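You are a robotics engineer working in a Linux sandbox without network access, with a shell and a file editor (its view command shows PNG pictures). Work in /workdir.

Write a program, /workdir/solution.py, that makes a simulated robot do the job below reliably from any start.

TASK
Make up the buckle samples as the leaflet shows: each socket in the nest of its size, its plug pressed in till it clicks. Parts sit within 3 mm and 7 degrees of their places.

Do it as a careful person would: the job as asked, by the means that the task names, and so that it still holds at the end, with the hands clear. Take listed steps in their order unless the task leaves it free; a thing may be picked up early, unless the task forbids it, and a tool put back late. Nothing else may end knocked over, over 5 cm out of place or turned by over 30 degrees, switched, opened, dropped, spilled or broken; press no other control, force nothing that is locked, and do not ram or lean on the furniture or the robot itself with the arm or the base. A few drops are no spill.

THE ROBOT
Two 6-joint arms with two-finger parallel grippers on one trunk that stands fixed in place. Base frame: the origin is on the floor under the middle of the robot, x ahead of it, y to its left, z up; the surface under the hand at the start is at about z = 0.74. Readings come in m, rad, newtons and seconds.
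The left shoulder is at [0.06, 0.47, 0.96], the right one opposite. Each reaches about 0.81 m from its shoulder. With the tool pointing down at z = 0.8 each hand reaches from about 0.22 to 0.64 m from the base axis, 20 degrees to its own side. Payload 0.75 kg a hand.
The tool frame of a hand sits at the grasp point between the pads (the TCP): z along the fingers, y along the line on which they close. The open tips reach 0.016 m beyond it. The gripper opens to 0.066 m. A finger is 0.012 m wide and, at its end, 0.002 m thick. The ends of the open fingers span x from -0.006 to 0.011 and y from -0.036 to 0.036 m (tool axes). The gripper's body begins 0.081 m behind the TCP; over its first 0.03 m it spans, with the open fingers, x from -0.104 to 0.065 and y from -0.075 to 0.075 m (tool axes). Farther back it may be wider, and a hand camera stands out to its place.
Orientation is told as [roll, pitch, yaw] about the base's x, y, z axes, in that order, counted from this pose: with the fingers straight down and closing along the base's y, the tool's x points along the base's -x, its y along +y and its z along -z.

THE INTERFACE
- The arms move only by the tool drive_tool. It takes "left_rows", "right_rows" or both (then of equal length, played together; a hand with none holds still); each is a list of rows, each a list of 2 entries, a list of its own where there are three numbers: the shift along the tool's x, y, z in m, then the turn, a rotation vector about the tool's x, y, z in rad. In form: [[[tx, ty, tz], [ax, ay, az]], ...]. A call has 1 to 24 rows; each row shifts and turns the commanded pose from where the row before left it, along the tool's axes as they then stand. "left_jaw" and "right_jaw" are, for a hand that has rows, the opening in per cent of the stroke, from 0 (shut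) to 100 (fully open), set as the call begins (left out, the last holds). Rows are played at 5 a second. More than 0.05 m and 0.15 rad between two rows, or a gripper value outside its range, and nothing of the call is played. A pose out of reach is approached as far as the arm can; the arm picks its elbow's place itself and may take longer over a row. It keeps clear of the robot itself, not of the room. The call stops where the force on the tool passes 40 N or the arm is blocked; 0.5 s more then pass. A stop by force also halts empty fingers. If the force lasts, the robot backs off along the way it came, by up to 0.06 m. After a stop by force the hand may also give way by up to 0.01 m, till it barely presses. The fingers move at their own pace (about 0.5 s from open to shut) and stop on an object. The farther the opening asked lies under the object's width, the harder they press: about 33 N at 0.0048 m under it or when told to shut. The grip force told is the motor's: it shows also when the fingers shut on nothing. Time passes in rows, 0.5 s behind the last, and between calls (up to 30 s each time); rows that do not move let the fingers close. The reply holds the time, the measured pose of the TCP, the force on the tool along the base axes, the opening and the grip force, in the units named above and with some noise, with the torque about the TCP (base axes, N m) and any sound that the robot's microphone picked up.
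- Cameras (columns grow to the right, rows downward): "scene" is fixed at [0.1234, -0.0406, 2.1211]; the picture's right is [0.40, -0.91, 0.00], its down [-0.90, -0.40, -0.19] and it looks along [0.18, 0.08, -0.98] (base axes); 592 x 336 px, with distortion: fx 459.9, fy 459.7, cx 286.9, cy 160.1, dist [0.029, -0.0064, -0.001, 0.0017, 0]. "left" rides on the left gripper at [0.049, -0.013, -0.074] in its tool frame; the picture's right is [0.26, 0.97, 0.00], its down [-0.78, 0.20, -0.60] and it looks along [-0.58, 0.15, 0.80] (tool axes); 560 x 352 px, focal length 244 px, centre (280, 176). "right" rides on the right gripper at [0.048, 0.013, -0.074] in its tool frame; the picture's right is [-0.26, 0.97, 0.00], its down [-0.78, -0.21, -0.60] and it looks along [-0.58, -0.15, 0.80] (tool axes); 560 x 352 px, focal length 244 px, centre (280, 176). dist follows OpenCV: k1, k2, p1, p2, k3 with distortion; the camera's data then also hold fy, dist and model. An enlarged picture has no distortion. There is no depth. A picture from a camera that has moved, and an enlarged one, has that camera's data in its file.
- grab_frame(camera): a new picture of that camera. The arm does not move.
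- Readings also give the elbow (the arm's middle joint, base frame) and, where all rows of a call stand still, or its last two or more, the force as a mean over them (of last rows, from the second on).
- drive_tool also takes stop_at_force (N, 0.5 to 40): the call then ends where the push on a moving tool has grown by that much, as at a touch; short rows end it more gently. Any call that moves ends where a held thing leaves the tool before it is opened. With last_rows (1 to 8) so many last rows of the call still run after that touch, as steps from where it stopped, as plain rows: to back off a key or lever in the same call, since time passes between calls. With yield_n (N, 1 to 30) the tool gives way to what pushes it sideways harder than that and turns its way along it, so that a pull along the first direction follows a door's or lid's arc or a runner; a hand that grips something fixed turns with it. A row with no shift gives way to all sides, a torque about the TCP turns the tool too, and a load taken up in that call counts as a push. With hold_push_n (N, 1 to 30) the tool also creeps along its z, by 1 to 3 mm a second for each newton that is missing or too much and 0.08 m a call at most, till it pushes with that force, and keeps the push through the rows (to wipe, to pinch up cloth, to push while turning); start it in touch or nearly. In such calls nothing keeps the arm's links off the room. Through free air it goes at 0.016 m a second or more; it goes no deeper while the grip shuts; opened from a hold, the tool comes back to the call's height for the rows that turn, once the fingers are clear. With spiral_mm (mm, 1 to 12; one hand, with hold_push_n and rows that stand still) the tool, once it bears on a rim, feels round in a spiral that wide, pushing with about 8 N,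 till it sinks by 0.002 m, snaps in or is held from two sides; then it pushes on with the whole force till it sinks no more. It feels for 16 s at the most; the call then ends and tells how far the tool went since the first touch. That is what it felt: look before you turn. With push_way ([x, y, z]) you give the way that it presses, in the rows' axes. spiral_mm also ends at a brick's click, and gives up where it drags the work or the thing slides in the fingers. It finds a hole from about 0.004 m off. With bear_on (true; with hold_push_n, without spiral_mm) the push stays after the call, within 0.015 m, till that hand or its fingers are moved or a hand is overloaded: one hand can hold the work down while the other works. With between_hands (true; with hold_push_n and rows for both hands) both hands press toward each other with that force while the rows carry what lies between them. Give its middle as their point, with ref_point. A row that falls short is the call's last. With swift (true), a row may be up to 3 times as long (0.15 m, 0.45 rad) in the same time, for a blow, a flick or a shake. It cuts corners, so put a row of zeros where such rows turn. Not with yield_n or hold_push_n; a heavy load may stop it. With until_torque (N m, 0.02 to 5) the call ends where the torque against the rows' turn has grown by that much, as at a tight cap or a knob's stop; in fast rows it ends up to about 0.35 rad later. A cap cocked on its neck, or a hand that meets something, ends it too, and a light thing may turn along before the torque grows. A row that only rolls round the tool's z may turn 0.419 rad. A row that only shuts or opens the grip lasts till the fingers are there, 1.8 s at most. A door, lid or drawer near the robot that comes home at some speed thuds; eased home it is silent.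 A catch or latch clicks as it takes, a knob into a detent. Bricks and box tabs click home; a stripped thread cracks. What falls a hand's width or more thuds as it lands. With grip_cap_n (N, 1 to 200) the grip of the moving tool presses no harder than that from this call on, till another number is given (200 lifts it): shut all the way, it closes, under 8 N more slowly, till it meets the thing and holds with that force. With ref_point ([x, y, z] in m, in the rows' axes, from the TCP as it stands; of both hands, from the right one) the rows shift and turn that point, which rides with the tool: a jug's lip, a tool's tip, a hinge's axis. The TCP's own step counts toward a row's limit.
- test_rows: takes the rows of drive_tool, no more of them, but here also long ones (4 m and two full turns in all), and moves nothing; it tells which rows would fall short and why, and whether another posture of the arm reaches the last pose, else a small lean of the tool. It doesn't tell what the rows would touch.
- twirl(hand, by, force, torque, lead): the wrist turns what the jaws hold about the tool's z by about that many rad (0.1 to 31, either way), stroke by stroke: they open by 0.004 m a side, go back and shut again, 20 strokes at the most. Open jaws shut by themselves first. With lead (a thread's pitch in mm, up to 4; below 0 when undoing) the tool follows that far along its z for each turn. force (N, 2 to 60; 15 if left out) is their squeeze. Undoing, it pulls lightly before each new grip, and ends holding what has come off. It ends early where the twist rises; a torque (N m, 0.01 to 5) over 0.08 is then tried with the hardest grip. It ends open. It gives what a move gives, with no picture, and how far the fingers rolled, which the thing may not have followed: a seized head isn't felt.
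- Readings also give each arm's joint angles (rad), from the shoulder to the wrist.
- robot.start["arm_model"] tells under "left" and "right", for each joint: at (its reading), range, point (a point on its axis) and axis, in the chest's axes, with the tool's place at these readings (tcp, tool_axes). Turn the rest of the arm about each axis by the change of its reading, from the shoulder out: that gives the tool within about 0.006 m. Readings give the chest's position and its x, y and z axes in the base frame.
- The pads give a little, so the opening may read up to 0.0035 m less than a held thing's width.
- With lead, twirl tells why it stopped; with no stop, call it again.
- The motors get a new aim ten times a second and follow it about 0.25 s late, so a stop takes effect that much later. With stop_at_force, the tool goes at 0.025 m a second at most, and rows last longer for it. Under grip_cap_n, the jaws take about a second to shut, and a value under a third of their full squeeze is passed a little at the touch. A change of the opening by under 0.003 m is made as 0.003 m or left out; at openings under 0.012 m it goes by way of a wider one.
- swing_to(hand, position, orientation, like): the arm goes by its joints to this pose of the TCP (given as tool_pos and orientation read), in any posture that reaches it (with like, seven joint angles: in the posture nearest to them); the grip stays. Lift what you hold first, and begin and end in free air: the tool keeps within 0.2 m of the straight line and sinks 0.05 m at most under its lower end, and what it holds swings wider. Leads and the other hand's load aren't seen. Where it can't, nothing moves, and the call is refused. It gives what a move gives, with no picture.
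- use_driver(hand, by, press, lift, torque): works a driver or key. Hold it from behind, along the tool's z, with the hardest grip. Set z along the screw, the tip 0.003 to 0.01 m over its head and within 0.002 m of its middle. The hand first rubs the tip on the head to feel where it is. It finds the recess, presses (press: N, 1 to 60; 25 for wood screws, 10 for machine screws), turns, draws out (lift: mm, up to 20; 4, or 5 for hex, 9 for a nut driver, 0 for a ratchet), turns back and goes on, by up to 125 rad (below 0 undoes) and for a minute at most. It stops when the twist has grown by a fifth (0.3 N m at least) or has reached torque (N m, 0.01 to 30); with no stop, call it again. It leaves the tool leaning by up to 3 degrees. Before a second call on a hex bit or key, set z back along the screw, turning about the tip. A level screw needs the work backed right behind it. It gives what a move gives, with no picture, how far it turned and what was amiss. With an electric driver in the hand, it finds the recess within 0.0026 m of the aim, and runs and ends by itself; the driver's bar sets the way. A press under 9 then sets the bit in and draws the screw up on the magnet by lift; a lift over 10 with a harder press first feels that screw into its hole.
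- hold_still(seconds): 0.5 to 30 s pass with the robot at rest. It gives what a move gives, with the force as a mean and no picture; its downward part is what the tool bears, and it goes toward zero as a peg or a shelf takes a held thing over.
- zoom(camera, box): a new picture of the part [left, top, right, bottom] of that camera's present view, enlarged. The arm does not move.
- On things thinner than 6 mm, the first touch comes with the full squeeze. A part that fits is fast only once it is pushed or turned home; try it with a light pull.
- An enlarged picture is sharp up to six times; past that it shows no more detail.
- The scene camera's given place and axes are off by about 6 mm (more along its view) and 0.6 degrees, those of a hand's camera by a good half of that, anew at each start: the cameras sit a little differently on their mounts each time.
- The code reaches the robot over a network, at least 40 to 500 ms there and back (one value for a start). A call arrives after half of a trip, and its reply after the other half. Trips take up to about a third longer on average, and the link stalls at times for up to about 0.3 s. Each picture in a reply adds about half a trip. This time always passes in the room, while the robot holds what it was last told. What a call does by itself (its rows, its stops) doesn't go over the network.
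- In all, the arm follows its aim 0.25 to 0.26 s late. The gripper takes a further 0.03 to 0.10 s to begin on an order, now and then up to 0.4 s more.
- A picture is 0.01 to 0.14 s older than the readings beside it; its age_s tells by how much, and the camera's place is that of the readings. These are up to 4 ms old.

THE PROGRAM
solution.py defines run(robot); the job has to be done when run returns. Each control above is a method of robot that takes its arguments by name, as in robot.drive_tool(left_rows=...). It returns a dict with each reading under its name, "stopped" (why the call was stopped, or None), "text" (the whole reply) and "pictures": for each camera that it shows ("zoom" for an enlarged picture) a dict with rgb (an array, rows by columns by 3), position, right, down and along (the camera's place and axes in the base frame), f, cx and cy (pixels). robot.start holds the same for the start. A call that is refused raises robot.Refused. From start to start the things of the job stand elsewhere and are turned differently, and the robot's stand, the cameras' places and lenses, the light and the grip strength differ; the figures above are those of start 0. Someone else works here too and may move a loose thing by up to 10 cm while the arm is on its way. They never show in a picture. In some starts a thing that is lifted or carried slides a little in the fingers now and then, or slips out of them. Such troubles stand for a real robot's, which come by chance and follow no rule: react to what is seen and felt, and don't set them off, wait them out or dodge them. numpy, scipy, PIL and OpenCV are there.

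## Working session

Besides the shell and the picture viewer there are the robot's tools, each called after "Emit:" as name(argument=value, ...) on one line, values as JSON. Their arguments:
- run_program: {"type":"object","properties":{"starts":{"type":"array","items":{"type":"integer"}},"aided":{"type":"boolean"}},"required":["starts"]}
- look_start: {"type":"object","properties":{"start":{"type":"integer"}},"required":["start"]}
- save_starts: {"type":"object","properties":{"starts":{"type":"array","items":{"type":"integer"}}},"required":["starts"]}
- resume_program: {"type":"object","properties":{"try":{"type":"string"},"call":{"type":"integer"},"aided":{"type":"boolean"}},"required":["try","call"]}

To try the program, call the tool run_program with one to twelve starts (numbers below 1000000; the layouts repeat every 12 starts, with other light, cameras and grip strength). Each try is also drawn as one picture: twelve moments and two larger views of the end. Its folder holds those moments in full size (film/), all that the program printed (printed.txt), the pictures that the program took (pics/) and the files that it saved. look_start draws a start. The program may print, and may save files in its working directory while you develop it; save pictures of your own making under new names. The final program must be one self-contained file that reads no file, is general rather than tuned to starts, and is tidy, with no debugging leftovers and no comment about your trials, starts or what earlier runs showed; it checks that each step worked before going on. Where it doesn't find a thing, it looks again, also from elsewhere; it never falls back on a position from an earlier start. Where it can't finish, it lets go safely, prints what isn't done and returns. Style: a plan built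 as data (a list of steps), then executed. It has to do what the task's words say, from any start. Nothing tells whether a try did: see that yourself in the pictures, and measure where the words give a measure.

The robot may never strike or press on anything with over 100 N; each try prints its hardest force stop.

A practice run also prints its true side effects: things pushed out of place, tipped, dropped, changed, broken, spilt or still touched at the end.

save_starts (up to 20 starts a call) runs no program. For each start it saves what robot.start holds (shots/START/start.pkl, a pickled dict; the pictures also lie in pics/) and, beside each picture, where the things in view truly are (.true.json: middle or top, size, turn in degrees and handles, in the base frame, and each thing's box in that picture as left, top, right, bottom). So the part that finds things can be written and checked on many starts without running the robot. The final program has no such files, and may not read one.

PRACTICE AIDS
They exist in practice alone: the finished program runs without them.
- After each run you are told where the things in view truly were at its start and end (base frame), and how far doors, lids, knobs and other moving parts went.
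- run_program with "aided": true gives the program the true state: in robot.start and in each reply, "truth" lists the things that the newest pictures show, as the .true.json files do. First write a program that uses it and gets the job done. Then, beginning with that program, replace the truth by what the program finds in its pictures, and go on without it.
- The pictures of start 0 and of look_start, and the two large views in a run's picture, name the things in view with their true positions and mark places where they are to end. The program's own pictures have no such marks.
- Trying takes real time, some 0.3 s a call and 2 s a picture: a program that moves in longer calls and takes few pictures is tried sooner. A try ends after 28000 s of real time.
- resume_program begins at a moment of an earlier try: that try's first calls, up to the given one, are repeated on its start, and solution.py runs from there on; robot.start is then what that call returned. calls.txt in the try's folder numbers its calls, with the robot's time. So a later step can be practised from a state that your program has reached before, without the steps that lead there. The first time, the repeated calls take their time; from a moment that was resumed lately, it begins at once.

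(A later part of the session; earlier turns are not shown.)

```bash
cd /workdir; cat src/d_arm.py src/e_world.py
```

```text
# ------------------------------------------------------------------ the arms

UPPER_ARM, FOREARM, WRIST, BEND = 0.30585, 0.3, 0.19976, 0.1959
JOINT_LOW = np.array([-3.0, -1.7, 0.63, -3.0, 0.12, -3.0])
JOINT_HIGH = np.array([3.0, 1.21, 3.0, 3.0, 2.15, 3.0])
SAG = np.array([0.0, 0.020, 0.011, 0.0, 0.0, 0.0])
SLACK = np.array([0.004, 0.012, 0.007, 0.002, 0.002, 0.002])
STIFFNESS = np.array([84.0, 262.0, 228.0, 58.0, 106.0, 40.0])
TRUST = np.array([0.7, 0.7, 0.7, 0.4, 0.4, 0.4])
TOOL_DOWN = np.diag([-1.0, 1.0, -1.0])
FULL_OPENING = 66 * MM
PAD = np.array([2.9, 0.0, 16.0]) * MM


class Setback(Exception):
    """A step did not work as planned."""


class Arm:
    """One arm: its kinematics, what it was last told and what it last reported."""

    def __init__(self, robot, hand):
        self.robot, self.hand = robot, hand
        self.side = 1.0 if hand == "right" else -1.0
        self.signs = np.array([self.side, 1, 1, self.side, 1, self.side])
        self.shoulder = np.add(robot.start["chest position"], robot.start["arm_model"][hand]["point"][1]).round(3)
        self.offsets = np.zeros(6)
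        self.held, self.clicked = None, False
        self.read(robot.start)
        self.command = self.joints.copy()
        self.mount = inv(self.forward(self.joints)) @ camera_pose(robot.start["pictures"][hand])
        self.focus = robot.start["pictures"][hand]["f"]

    @property
    def angles(self):
        """The best guess of the true joint angles."""
        return self.joints + self.offsets

    @property
    def tool(self):
        return self.forward(self.angles)

    def links(self, q):
        """Elbow, wrist and the frames behind each joint, for joint angles or a stack of them."""
        q = np.moveaxis(np.asarray(q, float), -1, 0)
        turret = rot(2, q[0])
        forearm = turret @ rot(1, q[1] + q[2])
        rolled = forearm @ rot(2, q[3])
        elbow = self.shoulder + UPPER_ARM * (turret @ rot(1, q[1] + BEND))[..., 2]
        return elbow, elbow + FOREARM * forearm[..., 2], (turret, forearm, rolled, rolled @ rot(1, q[4]) @ rot(2, q[5]))

    def forward(self, q):
        _, wrist, frames = self.links(q)
        T = np.zeros(wrist.shape[:-1] + (4, 4))
        T[..., :3, :3], T[..., :3, 3], T[..., 3, 3] = frames[3], wrist + WRIST * frames[3][..., 2], 1
        return T

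    def bulk(self, q):
        """Rough solids round the upper arm, the forearm and the hand."""
        elbow, _, (turret, forearm, _, _) = self.links(q)
        return [box_solid(pose(turret @ rot(1, q[1]), self.shoulder), (-0.06, 0.1), (-0.07, 0.07), (-0.1, 0.33)),
                box_solid(pose(forearm, elbow), (-0.06, 0.06), (-0.055, 0.055), (-0.04, 0.33)),
                box_solid(self.forward(q), (-0.12, 0.07), (-0.08, 0.08), (-0.2, 0.02))]

    def inverse(self, T):
        """Joint angles for a tool pose or a stack of them; not a number where it is out of reach."""
        wrist = T[..., :3, 3] - WRIST * T[..., :3, 2] - self.shoulder
        out = np.hypot(wrist[..., 0], wrist[..., 1])
        cosine = (np.sum(wrist ** 2, axis=-1) - UPPER_ARM ** 2 - FOREARM ** 2) / (2 * UPPER_ARM * FOREARM)
        fold = np.arccos(np.where(np.abs(cosine) <= 1, cosine, np.nan))
        pitch = np.arctan2(out, wrist[..., 2]) - np.arctan2(FOREARM * np.sin(fold), UPPER_ARM + FOREARM * np.cos(fold))
        turn = np.arctan2(wrist[..., 1], wrist[..., 0])
        M = np.swapaxes(rot(2, turn) @ rot(1, pitch + fold), -1, -2) @ T[..., :3, :3]
        return np.stack([turn, pitch - BEND, fold + BEND, np.arctan2(M[..., 1, 2], M[..., 0, 2]),
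                         np.arccos(np.clip(M[..., 2, 2], -1, 1)), np.arctan2(M[..., 2, 1], -M[..., 2, 0])], axis=-1)

    def jacobian(self, q):
        """Steps of the tool, in its own axes, for steps of the joints."""
        elbow, wrist, (turret, forearm, rolled, tool) = self.links(q)
        axes = np.array([UP, turret[:, 1], turret[:, 1], forearm[:, 2], rolled[:, 1], tool[:, 2]])
        levers = wrist + WRIST * tool[:, 2] - np.array([self.shoulder, self.shoulder, elbow, wrist, wrist, wrist])
        return np.c_[np.cross(axes, levers) @ tool, axes @ tool].T

    def read(self, reply):
        """Take in a reply; the joint angles are refined with the finer reading of the tool's pose."""
        self.reply = reply
        self.clicked |= any(sound in reply["text"].partition("heard")[2] for sound in ("snap", "click"))
        self.opening = reply[self.hand + "_grip_width"]
        q = np.delete(reply[self.hand + "_joint angles"], 2) * self.signs
        turn = Rotation.from_euler("xyz", reply[self.hand + "_orientation"]).as_matrix()
        miss = pose_step(inv(self.forward(q)) @ pose(turn @ TOOL_DOWN, reply[self.hand + "_tool_pos"]))
        J, weight = self.jacobian(q), np.array([25, 25, 25, 1, 1, 1])
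        self.joints = q + np.linalg.solve(np.eye(6) + (J.T * weight) @ J, (J.T * weight) @ miss)

    def lost_hold(self):
        return self.opening < 3 * MM or "left the tool" in (self.reply.get("stopped") or "")

    def allows(self, angles):
        with np.errstate(invalid="ignore"):
            q = angles - self.offsets
            return np.all((q >= JOINT_LOW) & (q <= JOINT_HIGH), axis=-1)

    def play(self, commands, **options):
        """Send joint commands as rows."""
        if not np.all(np.isfinite(commands)):
            raise Setback(f"the {self.hand} arm cannot reach so far")
        ends = np.vstack([self.command, commands])
        counts = [int(max(np.divide(gap(*self.forward(pair)), (0.045, 0.14)))) + 1 for pair in zip(ends, ends[1:])]
        commands = np.vstack([np.linspace(a, b, count + 1)[1:] for a, b, count in zip(ends, ends[1:], counts)])
        for first in range(0, len(commands), 24):
            poses = self.forward(np.vstack([self.command, commands[first:first + 24]]))
            steps = [pose_step(inv(A) @ B) for A, B in zip(poses, poses[1:])]
            rows = [[step[:3].tolist(), step[3:].tolist()] for step in steps]
            self.read(self.robot.drive_tool(**{self.hand + "_rows": rows}, **options))
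            self.command = np.array(commands[first:first + 24][-1])
            if self.reply["stopped"]:
                self.command = self.joints.copy()
                raise Setback(f"the {self.hand} arm was stopped: {self.reply['stopped'].partition('(the')[0]}")

    def give(self, force):
        """How far the joints give way when the pads push with a force along the base axes."""
        local = np.asarray(force) @ self.tool[:3, :3]
        return np.concatenate([local, np.cross(PAD, local)], axis=-1) @ self.jacobian(self.angles) / STIFFNESS

    def follow(self, path, free=True, forces=None, **options):
        """Move through joint angles, pushing with a force in each. Each joint is led by its friction;
        in free air the arm's rest shows where its command really lies."""
        path = np.vstack([self.angles, path]) - self.offsets
        commands, way = [], np.zeros(6)
        for before, after in zip(path, path[1:]):
            way = np.where(np.abs(after - before) > 1e-4, np.clip((after - before) / 0.001, -1, 1), way)
            lead = np.where(way != 0, way * SLACK, np.clip(self.command + SAG - path[0], -1.5 * SLACK, 1.5 * SLACK))
            commands.append(after - SAG + lead)
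        if forces is not None:
            commands, free = commands + self.give(forces), False
        commands = list(np.minimum(commands, JOINT_HIGH + 0.025))
        self.play(commands + commands[-1:], **options)
        if free:
            middle = self.joints - SAG
            sure = (np.abs(self.joints - path[0]) > 0.003) & (np.abs(way) == 1)
            told = np.where(sure, middle + way * SLACK, np.clip(self.command, middle - 1.3 * SLACK, middle + 1.3 * SLACK))
            self.command = self.command + TRUST * (told - self.command)

    def line(self, goals, step):
        """Joint angles along straight lines through tool poses."""
        poses = [self.tool]
        for goal in goals:
            distance, angle = gap(poses[-1], goal)
            count = int(max(distance / step, angle / 0.06)) + 1
            poses += [blend(poses[-1], goal, (k + 1) / count) for k in range(count)]
        path = self.inverse(np.array(poses[1:]))
        if not np.all(np.abs(np.diff(np.vstack([self.angles, path]), axis=0)) < 0.6):
            raise Setback(f"the {self.hand} arm cannot reach so far")
        return path

    def glide(self, *goals, step=8 * MM, **options):
        self.follow(self.line(goals, step), **options)

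    def home_in(self, goal, point, limits, tries):
        """Correct the tool until a point of it lies within limits along the axes of a frame on it."""
        for _ in range(tries):
            if np.all(np.abs(pose_step(inv(goal @ point) @ self.tool @ point)) <= limits):
                break
            self.glide(goal)

    def jaws(self, opening):
        """The option that sets the jaws as a move begins."""
        return {self.hand + "_jaw": float(np.clip(100 * opening / FULL_OPENING, 0, 100))}

    def set_jaws(self, opening, rows=3):
        self.play([self.command] * rows, **self.jaws(opening))

    def ease(self, force):
        """Take back a push, but for a small force."""
        rest = self.joints - SAG + self.give(force)
        self.play([self.command + share * (rest - self.command) for share in (0.25, 0.5, 0.75, 1)])

    def swing(self, q):
        """Go to joint angles by an absolute command."""
        T = self.forward(q)
        self.read(self.robot.swing_to(
            hand=self.hand, position=T[:3, 3].tolist(), like=np.insert(q * self.signs, 2, 0).tolist(),
            orientation=Rotation.from_matrix(T[:3, :3] @ TOOL_DOWN).as_euler("xyz").tolist()))
        self.command = np.array(q)

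    def look(self, box):
        """An enlarged picture from the hand's camera, placed in the tool's axes."""
        reply = self.robot.zoom(camera=self.hand, box=[int(v) for v in box])
        return View(reply["pictures"]["zoom"], self.mount)


# ------------------------------------------------------------------ things, and what the hands' cameras tell about them

OFFSET_SPREAD = np.array([0.012, 0.012, 0.015, 0.04, 0.02, 0.05])
HAND_PICTURE = np.array([560, 352])


class Thing:
    """Something on the table, with its pose and the covariance of that pose in its own axes."""

    def __init__(self, name, shape):
        self.name, self.shape = name, shape
        self.colour, self.kind = name.split()[0], name.split()[-1]
        self.pose, self.doubt = None, None

    @property
    def centre(self):
        return self.pose[:3, 3]

    @property
    def corners(self):
        return apply(self.pose, self.shape.corners)

    def box(self, frame):
        """The thing's bounding box as a solid in the axes of a frame."""
        return box_solid(inv(frame) @ self.pose, *np.outer(self.shape.size, (-0.5, 0.5)))


def doubt_about(T, frame, shift_mm, turn_deg):
    """Covariance of a pose in its own axes, when it may shift and turn so much about a frame."""
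    back = adjoint(inv(T) @ frame)
    return back @ spread(shift_mm, turn_deg) @ back.T


def level_doubt(T, shift_mm, turn_deg, height_mm=0.3, tilt_deg=0.1):
    """Covariance of the pose of a thing that rests on something level."""
    return doubt_about(T, pose(p=T[:3, 3]), [shift_mm, shift_mm, height_mm], [tilt_deg, tilt_deg, turn_deg])


class Grip(namedtuple("Grip", "part pose grasp")):
    """A part in a hand: its pose in the tool's axes, and the grasp that was meant."""


class Surveyor:
    """Learns the errors of the arms' joint readings, and the fixture's pose, from what the hands see."""

    def __init__(self, arms, fixture):
        self.arms, self.fixture = list(arms), fixture
        self.cov = np.diag(np.r_[OFFSET_SPREAD, OFFSET_SPREAD, np.zeros(6)] ** 2)
        self.cov[12:, 12:] = fixture.doubt
        self.last = {arm: arm.joints for arm in self.arms}
        for arm in self.arms:
            arm.offsets = np.zeros(6)

    def leverage(self, arm, angles, thing):
        """Where the thing should be in the tool's axes, how that depends on the unknowns, and its covariance."""
        first = 6 * self.arms.index(arm)
        seen = inv(arm.forward(angles)) @ thing.pose
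        back = adjoint(inv(seen))
        H = np.zeros((6, 18))
        H[:, first:first + 6] = -back @ arm.jacobian(angles)
        own = thing.doubt
        if thing is self.fixture:
            H[:, 12:], own = np.eye(6), 0
        return seen, H, H @ self.cov @ H.T + back @ spread(0.7, 0.25) @ back.T + own

    def expect(self, arm, thing):
        """The same for the arm as it stands; its errors wander a little as it moves."""
        own = 6 * self.arms.index(arm) + np.arange(6)
        self.cov[own, own] += min(1.0, np.linalg.norm(arm.joints - self.last[arm])) * 0.002 ** 2
        self.last[arm] = arm.joints
        return self.leverage(arm, arm.angles, thing)

    def pin_fixture(self):
        """From here on everything is reckoned from the fixture as it now stands."""
        self.cov = self.cov - self.cov[:, 12:] @ np.linalg.solve(self.cov[12:, 12:], self.cov[12:])

    def learn(self, expected, fit):
        seen, H, S = expected
        gain = self.cov @ H.T @ inv(S)
        step = gain @ pose_step(inv(seen) @ fit.pose)
        self.cov = self.cov - gain @ (S - fit.cov) @ gain.T
        for k, arm in enumerate(self.arms):
            arm.offsets = arm.offsets + step[6 * k:6 * k + 6]
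        self.fixture.pose = self.fixture.pose @ step_pose(step[12:])


def picture_box(arm, points, border):
    """The part of the hand camera's picture that holds points given in the tool's axes."""
    local = apply(inv(arm.mount), points)
    depth = np.maximum(local[:, 2:], 0.03)
    pixels, extra = HAND_PICTURE / 2 + arm.focus * local[:, :2] / depth, arm.focus * border / depth
    low, high = (pixels - extra).min(axis=0), (pixels + extra).max(axis=0)
    half = HAND_PICTURE / 2 * np.clip(np.max((high - low) / HAND_PICTURE), 0.2, 1)
    middle = np.clip((low + high) / 2, half, HAND_PICTURE - half)
    return np.r_[middle - half, middle + half].round()


def calibrate_mount(arm):
    """Find where the camera really sits by fitting the open fingers to its picture; tells whether that worked."""
    view, fingers, doubt = arm.look([140, 70, 420, 246]), fingers_shape(arm.opening / MM), spread(3.5, 0.35)
    fits = [fit_pose(fingers, [view], pose(p=arm.mount[:3, 2] * depth), np.eye(4), doubt, (), (24, 16, 10, 6, 4, 3, 2, 1.5))
            for depth in (-8 * MM, 0, 8 * MM)]
    fit = max(fits + [search_pose(fingers, [view], np.eye(4), doubt)], key=lambda fit: fit.score)
    if fit.score > 0.85:
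        arm.mount = inv(fit.pose) @ arm.mount
    return fit.score > 0.85
```

```bash
cd /workdir; cat src/f_plan.py src/g_travel.py
```

```text
# ------------------------------------------------------------------ room for the hand

HAND_BOXES = (((-20, 29), (-75, 75), (-97, -70)), ((29, 66), (-25, 25), (-95, -68)),
              ((-117, 15), (-25, 25), (-135, -93)), ((-30, 30), (-30, 30), (-220, -135)))


def box_skin(box, spacing):
    grid = np.array(list(product(*(np.linspace(a, b, 2 + int((b - a) / spacing)) for a, b in box))))
    return grid[np.any((grid == np.min(box, axis=1)) | (grid == np.max(box, axis=1)), axis=1)]


def skin_of(part):
    return box_skin(np.outer(part.shape.size / MM, (-0.5, 0.5)), 15) * MM


HAND_BODY = np.vstack([box_skin(box, spacing) for box, spacing in zip(HAND_BOXES, (13, 13, 16, 40))])


@lru_cache(maxsize=None)
def hand_points(opening, coarse=False):
    """Points on the hand, in the tool's axes, and the room that each should have."""
    backs = (0, 66) if coarse else np.arange(0, 80, 6)
    points = []
    for side, outer, back in product((-1, 1), (0, 1), backs):
        far, near = (finger_corner(side, near, outer, min(back, 60), opening / MM) for near in (0, 1))
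        near[0] += np.clip(back - 48, 0, 14) * 0.65
        points += list(np.linspace(far, near, 2 if coarse else 2 + back // 16) - [0, 0, max(back - 60, 0)])
    body = np.vstack([box_corners(*box) for box in HAND_BOXES]) if coarse else HAND_BODY
    points = np.vstack([points, body]) * MM
    return points, 0.8 * MM + 0.05 * (PAD[2] - points[:, 2])


def box_distance(points, thing):
    outside = np.abs(apply(inv(thing.pose), points)) - thing.shape.size / 2
    return np.linalg.norm(outside.clip(0), axis=-1) + outside.max(axis=-1).clip(None, 0)


def room_left(poses, points, room, things):
    """The least distance, beyond the room wanted, from points riding on poses to the things."""
    cloud = np.einsum("nij,pj->npi", poses[:, :3, :3], points) + poses[:, None, :3, 3]
    low, high = cloud.min(axis=(0, 1)), cloud.max(axis=(0, 1))
    least = np.inf
    for thing in things:
        corners = thing.corners
        if np.all(corners.max(axis=0) > low - 0.03) and np.all(corners.min(axis=0) < high + 0.03):
            least = min(least, np.min(box_distance(cloud, thing) - room))
    return least


def lowest(poses, points):
    return np.min(poses[..., 2, :3] @ points.T, axis=-1) + poses[..., 2, 3]


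# ------------------------------------------------------------------ choosing grasps

Grasp = namedtuple("Grasp", "pose width cost final")
Pick = namedtuple("Pick", "arm grasp opening cost slid", defaults=[None])
HALF_TURN = pose(rot(2, np.pi))
RISE = 0.045
SLIDE_LENGTHS, SLIDE_TURNS = (0.03, 0.055, 0.08, 0.11), np.array([0, -35, 35]) * DEG
HAND_EYE = np.array([48.5, 0.0, -74.0]) * MM
FACE_COST, END_ON_COST, DETOUR_COST, SLIDE_COST = 0.3, 1.5, 2.0, 6.0
TIGHT_SHARE, TIGHT_COST = 0.3, 9.0


def grasps_of(part):
    """Ways to hold a part, as tool poses in its axes. Only the final ones serve to put it in its place;
    they cost more where the camera would see the part end on, which hides its tilt."""
    size, plug = part.shape.size, part.kind == "plug"
    x, y, z = size / 2
    spots = [(0, (0, 0, z - (12 if plug else 5) * MM), 0.0, True), (1, (0, 0, z - 10 * MM), FACE_COST, True),
             (1, (x - 6 * MM, 0, z - 6 * MM), 1.5, False), (1, (6 * MM - x, 0, z - 6 * MM), 1.5, False),
             (2, (0, 0, 0), 3.0, False)]
    if plug:
        spots += [(2, (side * (x - 5 * MM) / 2, 0, 0), 3.3, False) for side in (-1, 1)]
    else:
        spots += [(0, (0, 0, 11 * MM - z), 1.0, False), (1, (0, 0, 13 * MM - z), 1.0, False)]
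    grasps = []
    for (axis, spot, cost, final), angle, flip in product(spots, np.arange(0, 360, 5) * DEG, (-1, 1)):
        closing, along = np.eye(3)[axis] * flip, rot(axis, angle) @ np.eye(3)[axis - 1]
        R = np.c_[np.cross(closing, along), closing, along]
        depth = 3 * MM
        if abs(along[1]) > 0.45:
            depth = min(depth, (y - 1.3 * MM - 4.9 * MM * abs(R[1, 0])) / abs(along[1]))
        if axis == 2 or along @ unit(np.array(spot)) < 0.88:
            hold = pose(R, spot + along * depth - R @ PAD)
            end_on = np.exp(-np.sum((apply(hold, HAND_EYE)[:2] / 0.025) ** 2))
            grasps.append(Grasp(hold, size[axis], cost + final * END_ON_COST * end_on, final and along[2] < 0.3))
    return grasps


def skewed(grasp, part, angle):
    """The grasp turned about the vertical, for parts that are hard to get at."""
    spot = apply(grasp.pose, PAD)
    turn = Rotation.from_rotvec(part.pose[2, :3] * angle).as_matrix()
    width = grasp.width / np.cos(angle) + 14 * MM * abs(np.tan(angle))
    return Grasp(pose(turn, spot - turn @ spot) @ grasp.pose, width, grasp.cost + 1.5 + 6 * abs(angle), False)


def fingertips(point, heading, lean):
    """The tool pose that sets the fingertips side by side on a point."""
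    R = rot(2, heading) @ rot(1, lean) @ TOOL_DOWN
    return pose(R, point - R @ (PAD + (4.9 * MM * np.clip(-6 * lean, -1, 1), 0, 0)))


def slide_spots(part):
    """Where to press on a part that lies flat, best first, with the opening of the fingers and a cost."""
    x, y, z = part.shape.size / 2 / MM
    low = y - PRONG_STEP * (part.kind == "plug")
    spots = [((0, y, z - 13), 8, 0.0), ((0, y, z - 6), 8, 0.3), ((x - 6, y, z - 8), 0, 0.6), ((6 - x, y, z - 8), 0, 0.6),
             ((0, low, 8 - z), 0, 1.0), ((x - 5, low, 8 - z), 0, 1.5), ((5 - x, low, 8 - z), 0, 1.5)]
    upper = np.array([1, np.sign(part.pose[2, 1]), 1]) * MM
    return [(apply(part.pose, upper * spot), opening * MM, cost) for spot, opening, cost in spots]


def strain(arm, tools, exact=False):
    """How awkward tool poses are for the arm: infinite if it cannot be there, above them and behind them."""
    points, room = hand_points(FULL_OPENING, coarse=True)
    cost = np.full(len(tools), np.inf)
    able = np.all(tools[:, 2, :3] @ points.T + tools[:, 2, 3:] - room > TABLE_Z, axis=1)
    tools = tools[able]
    q = arm.inverse(np.array([tools, shifted(tools, RISE * UP), back_from(tools, 0.04)]))
    with np.errstate(invalid="ignore"):
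        steady = np.all(np.abs(q - q[0]) < 1.2, axis=(0, 2))
        stretch = (300 * (0.85 - q[0, :, 2]).clip(0) ** 3 + 25 * (0.55 - q[:, :, 4].min(axis=0)).clip(0) ** 2
                   + 200 * (q[0, :, 1] - 1.11).clip(0) ** 2)
        load = (2 if exact else 1) * stretch + 0.1 * q[0, :, 3] ** 2 + 0.05 * q[0, :, 5] ** 2 + 1 + tools[:, 2, 2]
    cost[able] = np.where(arm.allows(q).all(axis=0) & steady, load, np.inf)
    return cost


def crowding(tool, opening, things):
    """Cost of the things around the hand at a pose, on its way in and on its way up.
    A tight fit, with only a share of the room wanted, is the last resort."""
    poses = np.array([back_from(tool, back) for back in (0, 0.02, 0.04)] + [shifted(tool, RISE * UP / 2)])
    points, room = hand_points(round(opening, 3))
    left = room_left(poses, points, room, things)
    if left >= 0:
        return 200 * max(0.0, 0.005 - left)
    tight = left > -room.max() and room_left(poses, points, TIGHT_SHARE * room, things) > 0
    return TIGHT_COST - 500 * left if tight else np.inf


def entry(tool, width, things):
    """The best opening with which to reach in for a part, and its cost."""
    opening = min(FULL_OPENING, width + 12 * MM)
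    cost = crowding(tool, opening, things) + 200 * (width + 12 * MM - opening)
    if cost > 1 and opening > width + 8 * MM:
        cost, opening = min((cost, opening), (crowding(tool, width + 6 * MM, things) + 1.2, width + 6 * MM))
    return opening, cost if opening > width + 4 * MM else np.inf


def spare_places(part, things):
    """Poses on free bits of the table in which a part can wait for another grasp, with their costs."""
    spots = np.array(list(product(np.arange(0.26, 0.47, 0.04), np.arange(-0.28, 0.37, 0.04), [TABLE_Z + 0.005])))
    free = np.min([box_distance(spots, thing) for thing in things], axis=0)
    order = [k for k in np.argsort(np.hypot(spots[:, 0] - 0.34, spots[:, 1]) - 2 * free.clip(0, 0.09))
             if free[k] > np.linalg.norm(part.shape.size[::2]) / 2 + 0.012][:36]
    stances = [(rot(0, side * np.pi / 2), part.shape.size[1], 1.0) for side in (-1, 1)]
    if part.kind == "socket":
        stances += [(np.eye(3), part.shape.size[2], 0.0), (rot(1, np.pi / 2), part.shape.size[0], 2.0)]
    places = [(pose(rot(2, yaw * DEG) @ R, (*spots[k, :2], TABLE_Z + height / 2)), cost + 20 * max(0, 0.09 - free[k]))
              for k in order for R, height, cost in stances for yaw in range(0, 360, 15)]
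    return np.array([T for T, _ in places]), np.array([cost for _, cost in places])


class Planner:
    """Chooses how to take a part to its goal among the other things, by way of a spare place if need be."""

    def __init__(self, arms, part, goal, things, failed=()):
        self.arms, self.part, self.goal, self.failed = arms, part, goal, failed
        self.things = [thing for thing in things if thing is not part and thing.pose is not None]
        self.grasps = grasps_of(part)
        self.finals = [(arm, grasp, self.ending(arm, grasp.pose, grasp.width)[0] + self.price(arm, grasp))
                       for arm in arms for grasp in self.grasps if grasp.final]
        self.finals = [final for final in self.finals if np.isfinite(final[2])]
        self.places = None

    def price(self, arm, grasp):
        """A grasp costs more for each like it that has failed."""
        axes = np.abs(grasp.pose[:3, 1:3])
        return grasp.cost + sum(np.exp(-np.sum((axes - np.abs(old.grasp.pose[:3, 1:3])) ** 2) / 0.1)
                                for old in self.failed if old.arm is arm)

    def ending(self, arm, hold, width):
        """Cost of bringing the part to its goal with the tool at a pose in the part's axes, and which way round."""
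        goals = np.array([self.goal, self.goal @ HALF_TURN])
        costs = strain(arm, goals @ hold, exact=True)
        for k in np.flatnonzero(np.isfinite(costs)):
            costs[k] += 2 * max(crowding(goals[k] @ hold, min(FULL_OPENING, width + more), self.things)
                                for more in (-MM, 6 * MM))
        return costs.min(), goals[np.argmin(costs)]

    def direct(self, T, limit=np.inf):
        """The best pick with which the part goes from a pose straight to its goal."""
        best = Pick(None, None, None, limit)
        for arm in self.arms:
            finals = [final for final in self.finals if final[0] is arm]
            holds = np.array([grasp.pose for _, grasp, _ in finals]).reshape(-1, 4, 4)
            costs = strain(arm, T @ holds) + [cost for *_, cost in finals]
            for k in np.argsort(costs)[:40]:
                if costs[k] < best.cost:
                    opening, cost = entry(T @ holds[k], finals[k][1].width, self.things)
                    if costs[k] + cost < best.cost:
                        best = Pick(arm, finals[k][1], opening, costs[k] + cost)
        return best

    def parking(self, arm, hold, width, tries=40):
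        """Cost of the best spare place for the part when held so, the way on from there included, and the pose
        in which to let it go. If it cannot be laid flat it is set down on one end, tilted as little as will do."""
        if self.places is None:
            self.places, extra = spare_places(self.part, self.things)
            onward = [strain(other, self.places @ grasp.pose) + cost for other, grasp, cost in self.finals]
            self.extra, self.onward = extra, np.min(onward + [np.full(len(extra), 12.0)], axis=0)
            self.checked = {}
        best = np.inf, None
        for tilt in (0, 15, -15, 30, -30, 50, -50, 90, -90):
            if 0.08 * abs(tilt) + self.onward.min() >= best[0]:
                break
            poses = self.places @ pose(rot(0, tilt * DEG))
            poses = shifted(poses, np.outer(TABLE_Z - lowest(poses, self.part.shape.corners), UP))
            own = strain(arm, poses @ hold) + self.extra + 0.08 * abs(tilt)
            own[(tilt != 0) & (np.abs(self.places[:, 2, 1]) < 0.5)] = np.inf
            for k in np.argsort(own + self.onward)[:tries]:
                if own[k] + self.onward[k] < best[0]:
                    cost = own[k] + crowding(poses[k] @ hold, min(FULL_OPENING, width + 10 * MM), self.things)
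                    if cost + self.onward[k] < best[0]:
                        if k not in self.checked:
                            self.checked[k] = self.direct(self.places[k], 12.0).cost
                        best = min(best, (cost + self.checked[k], poses[k]), key=lambda item: item[0])
        return best

    def fetch(self, limit=np.inf):
        """The best pick with which the part goes to a spare place."""
        grasps = self.grasps + [skewed(grasp, self.part, angle * DEG) for grasp in self.grasps
                                for angle in (-30, -20, -10, 10, 20, 30) if abs(grasp.pose[2, 1]) < 0.5]
        tools = self.part.pose @ np.array([grasp.pose for grasp in grasps])
        costs = np.array([strain(arm, tools) + [self.price(arm, grasp) for grasp in grasps] for arm in self.arms])
        least = min([cost for *_, cost in self.finals] + [12.0])
        best, tried = Pick(None, None, None, limit), 0
        for a, k in zip(*np.unravel_index(np.argsort(costs, axis=None), costs.shape)):
            if costs[a, k] + least >= best.cost or tried > (25 if best.arm else 150):
                break
            opening, cost = entry(tools[k], grasps[k].width, self.things)
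            if costs[a, k] + cost + least < best.cost:
                if room_left(tools[k:k + 1], *hand_points(round(opening, 3)), [self.part]) > -1.5 * MM:
                    tried += 1
                    cost += costs[a, k] + self.parking(self.arms[a], grasps[k].pose, grasps[k].width, 20)[0]
                    if cost < best.cost:
                        best = Pick(self.arms[a], grasps[k], opening, cost)
        return best

    def ease(self, T, limit):
        """What it would cost to grip the part at a pose, if that is less than a limit."""
        tools = T @ np.array([grasp.pose for grasp in self.grasps])
        costs = np.min([strain(arm, tools) for arm in self.arms], axis=0) + [grasp.cost for grasp in self.grasps]
        for k in np.argsort(costs)[:8]:
            if costs[k] < limit:
                limit = min(limit, costs[k] + entry(tools[k], self.grasps[k].width, self.things)[1])
        return limit

    def touches(self, point, opening):
        """Picks that set the fingertips on a point on top of the part, with heading and lean, cheapest first."""
        angles = np.array(list(product(range(0, 360, 10), range(-60, 61, 5)))) * DEG
        tools = np.array([fingertips(point, *pair) for pair in angles])
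        grasps = [Grasp(hold, opening, 0.0, False) for hold in inv(self.part.pose) @ tools]
        found = []
        for arm in self.arms:
            costs = strain(arm, tools) + [self.price(arm, grasp) for grasp in grasps]
            found += [(Pick(arm, grasps[k], opening, costs[k] + crowding(tools[k], opening, self.things)), *angles[k])
                      for k in np.argsort(costs)[:80] if np.isfinite(costs[k])]
        return sorted((item for item in found if np.isfinite(item[0].cost)), key=lambda item: item[0].cost)

    def remoteness(self, T):
        return min(np.linalg.norm((T[:3, 3] - arm.shoulder)[:2]) for arm in self.arms)

    def slide_by(self, spot, touches, limit):
        """The best way to draw the part, by a spot on it, to where it is easier to grip or at least nearer."""
        part, best, ways = self.part, Pick(None, None, None, limit), []
        skin = apply(part.pose, skin_of(part)) - spot
        room = min(4 * MM, room_left(pose(p=spot)[None], skin, MM, self.things))
        shares = np.linspace(0, 1, 5)
        for distance, way, turn in product(SLIDE_LENGTHS, np.arange(0, 360, 15) * DEG, SLIDE_TURNS):
            shift = rot(2, way)[:, 0] * distance
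            path = np.array([pose(rot(2, turn * share), spot + shift * share) for share in shares])
            if room_left(path, skin, room, self.things) > 0 and path[-1, 0, 3] > AREA[0, 0] + 0.05:
                end = path[-1] @ shifted(part.pose, -spot)
                gain = self.remoteness(part.pose) - self.remoteness(end)
                cost = self.ease(end, min(limit, 9 - 25 * gain) if gain > 0.012 else limit)
                ways.append((cost + 10 * distance + abs(turn), path, turn))
        for cost, path, turn in sorted(ways, key=lambda item: item[0])[:30]:
            for (pick, heading, lean), upright in product(touches[:10], (0, 0.3, 0.6)):
                tools = np.array([fingertips(T[:3, 3], heading + turn * share, lean * (1 - upright * share))
                                  for T, share in zip(path, shares)])
                total = cost + max(pick.cost, strain(pick.arm, tools).max())
                if total < best.cost:
                    total += max(crowding(tool, pick.opening, self.things) for tool in tools[1:])
                    best = min(best, pick._replace(cost=total, slid=tools[1:]), key=lambda item: item.cost)
        return best

    def slide(self, limit):
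        """The best way to slide a part that lies flat on the table, by the first spot on it that serves."""
        if abs(self.part.pose[2, 1]) > 0.95 and self.part.centre[2] < TABLE_Z + 0.012 and limit > 0:
            for spot, opening, extra in slide_spots(self.part):
                touches = self.touches(spot, opening)
                if touches and touches[0][0].cost + extra < limit:
                    pick = self.slide_by(spot, touches, limit - extra)
                    if pick.arm:
                        return pick._replace(cost=pick.cost + extra)
        return Pick(None, None, None, limit)

    def detour(self, limit=np.inf):
        """The best pick that takes the part to a handier spot; its arm is None if there is none."""
        best = self.fetch(limit - DETOUR_COST)
        best = best._replace(grasp=best.arm and best.grasp._replace(final=False), cost=best.cost + DETOUR_COST)
        slide = self.slide(min(best.cost, 35) - SLIDE_COST)
        return slide._replace(cost=slide.cost + SLIDE_COST) if slide.arm else best

    def pick(self):
        """The best pick of all; its arm is None if there is none."""
        direct = self.direct(self.part.pose)
        detour = self.detour(direct.cost)
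        return detour if detour.arm else direct


# ------------------------------------------------------------------ getting about

SAFE_Z = 0.836
TRUNK_FRONT, TRUNK_TOP = 0.195, 0.865
REST_TURNS = ((1.57, 0.0), (2.3, 0.05), (0.0, 0.05))
REST_FOLDS = (((-0.5, 2.0, 0, 1.64), 0.0), ((-1.1, 2.5, 0, 1.0), 0.1))


def dip(poses, points):
    """How far points riding on poses lie under the height at which they pass over everything."""
    x, z = (poses[..., k, :3] @ points.T + poses[..., k, 3:] for k in (0, 2))
    return np.max(np.interp(x, (TRUNK_FRONT, TRUNK_FRONT + 0.03), (TRUNK_TOP + 0.01, SAFE_Z)) - z, axis=-1).clip(0)


def outline_of(arm, coarse):
    """Points on the hand and on what it holds, with the room that each should have."""
    points, room = hand_points(round(arm.opening, 3), coarse)
    if arm.held:
        skin = apply(arm.held.pose, skin_of(arm.held.part))
        points, room = np.vstack([points, skin]), np.r_[room, np.full(len(skin), MM)]
    return points, room


def raised(arm, T):
    """A pose above T, drawn in towards the shoulder as far as need be, with the hand over all loose things."""
    rise = dip(T, outline_of(arm, True)[0])
    inward = unit((arm.shoulder - T[:3, 3]) * [1, 1, 0])
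    for share in (0, 0.15, 0.3, 0.6, 1.0):
        above = shifted(T, rise * (UP + share * inward))
        if arm.inverse(above)[2] > min(0.72, arm.inverse(T)[2]) - 1e-6:
            break
    return above


def arch(arm, start, end):
    """Joint angles from one posture to another, lifted wherever the hand would dip."""
    points = outline_of(arm, True)[0]
    count = int(max(np.abs(end - start).max() / 0.11, gap(arm.forward(start), arm.forward(end))[0] / 0.03,
                    np.abs(end - start)[[0, 3, 5]].sum() / 0.13, np.abs(end - start)[[1, 2, 4]].sum() / 0.13)) + 2
    path = start + np.outer(np.arange(1, count + 1) / count, end - start)
    for _ in range(3):
        poses = arm.forward(path)
        reach = np.linalg.norm(poses[:, :2, 3] - arm.shoulder[:2], axis=1)
        path[:-1, 1] -= (dip(poses, points) / reach.clip(0.25))[:-1]
    return path


def home_angles(arm, eye):
    """The posture of rest in which the arm hides least of the table from an eye."""
    spots = np.array(list(product(np.arange(0.24, 0.75, 0.03), np.arange(-0.42, 0.47, 0.03), [TABLE_Z])))
    postures = [(np.array([arm.side * turn, *fold, 0]), extra + more) for turn, extra in REST_TURNS
                for fold, more in REST_FOLDS]
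    return min(postures, key=lambda item: hidden(spots, eye, arm.bulk(item[0]), 0).mean() + item[1])[0]


def travel(arm, end, things, **options):
    """Go over the top of everything to a posture that lies high enough itself."""
    if not np.all(np.isfinite(end)):
        raise Setback(f"the {arm.hand} arm cannot reach so far")
    if dip(arm.tool, outline_of(arm, True)[0]) > 0.008:
        arm.glide(raised(arm, arm.tool), step=0.015)
    start = arm.angles
    middle = np.array([(start[0] + end[0]) / 2, 0.2, 1.7, (start[3] + end[3]) / 2, 1.2, (start[5] + end[5]) / 2])
    paths = [arch(arm, start, end), np.vstack([arch(arm, start, middle), arch(arm, middle, end)])]
    tall = [thing for thing in things if thing.pose is not None and thing.kind == "leaflet"]
    points, room = outline_of(arm, False)
    arm.follow(max(paths, key=lambda path: min(0.01, room_left(arm.forward(path), points, room, tall))), **options)


def sees(arm, points):
    """Whether the hand's camera has points, given in the tool's axes, well inside its picture."""
    local = apply(inv(arm.mount), points)
    return np.all(np.abs(local[..., :2]) * arm.focus < (HAND_PICTURE / 2 - 45) * local[..., 2:], axis=-1)


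def lookout(arm, tool, point, things):
    """A high pose from which the camera sees a point and the hand can come down to a tool pose."""
    points, room = outline_of(arm, False)
    upright = np.cross(tool[:3, 2], -UP)
    found = []
    for share, back in product((0, 0.2, 0.4, 0.6, 0.8), (0.0, 0.02, 0.04, 0.06, 0.09, 0.12)):
        turn = Rotation.from_rotvec(share * upright).as_matrix()
        T = pose(turn, point - turn @ point) @ back_from(tool, back)
        T = shifted(T, UP * dip(T, points))
        way = np.array([blend(T, tool, k / 5) for k in range(6)])
        q = arm.inverse(way)
        if np.all(arm.allows(q)) and np.abs(np.diff(q, axis=0)).max() < 0.5:
            distance, angle = gap(T, tool)
            found.append((distance + 0.1 * angle + (not sees(arm, apply(inv(T), point))) + 0.3 * max(0, 0.4 - q[:, 4].min())
                          + 0.3 * max(0, 0.75 - q[0, 2]), way))
    found.sort(key=lambda item: item[0])
    clear = (way[0] for _, way in found if room_left(way[:-1], points, room, things) > 0)
    return next(clear, raised(arm, tool))
```

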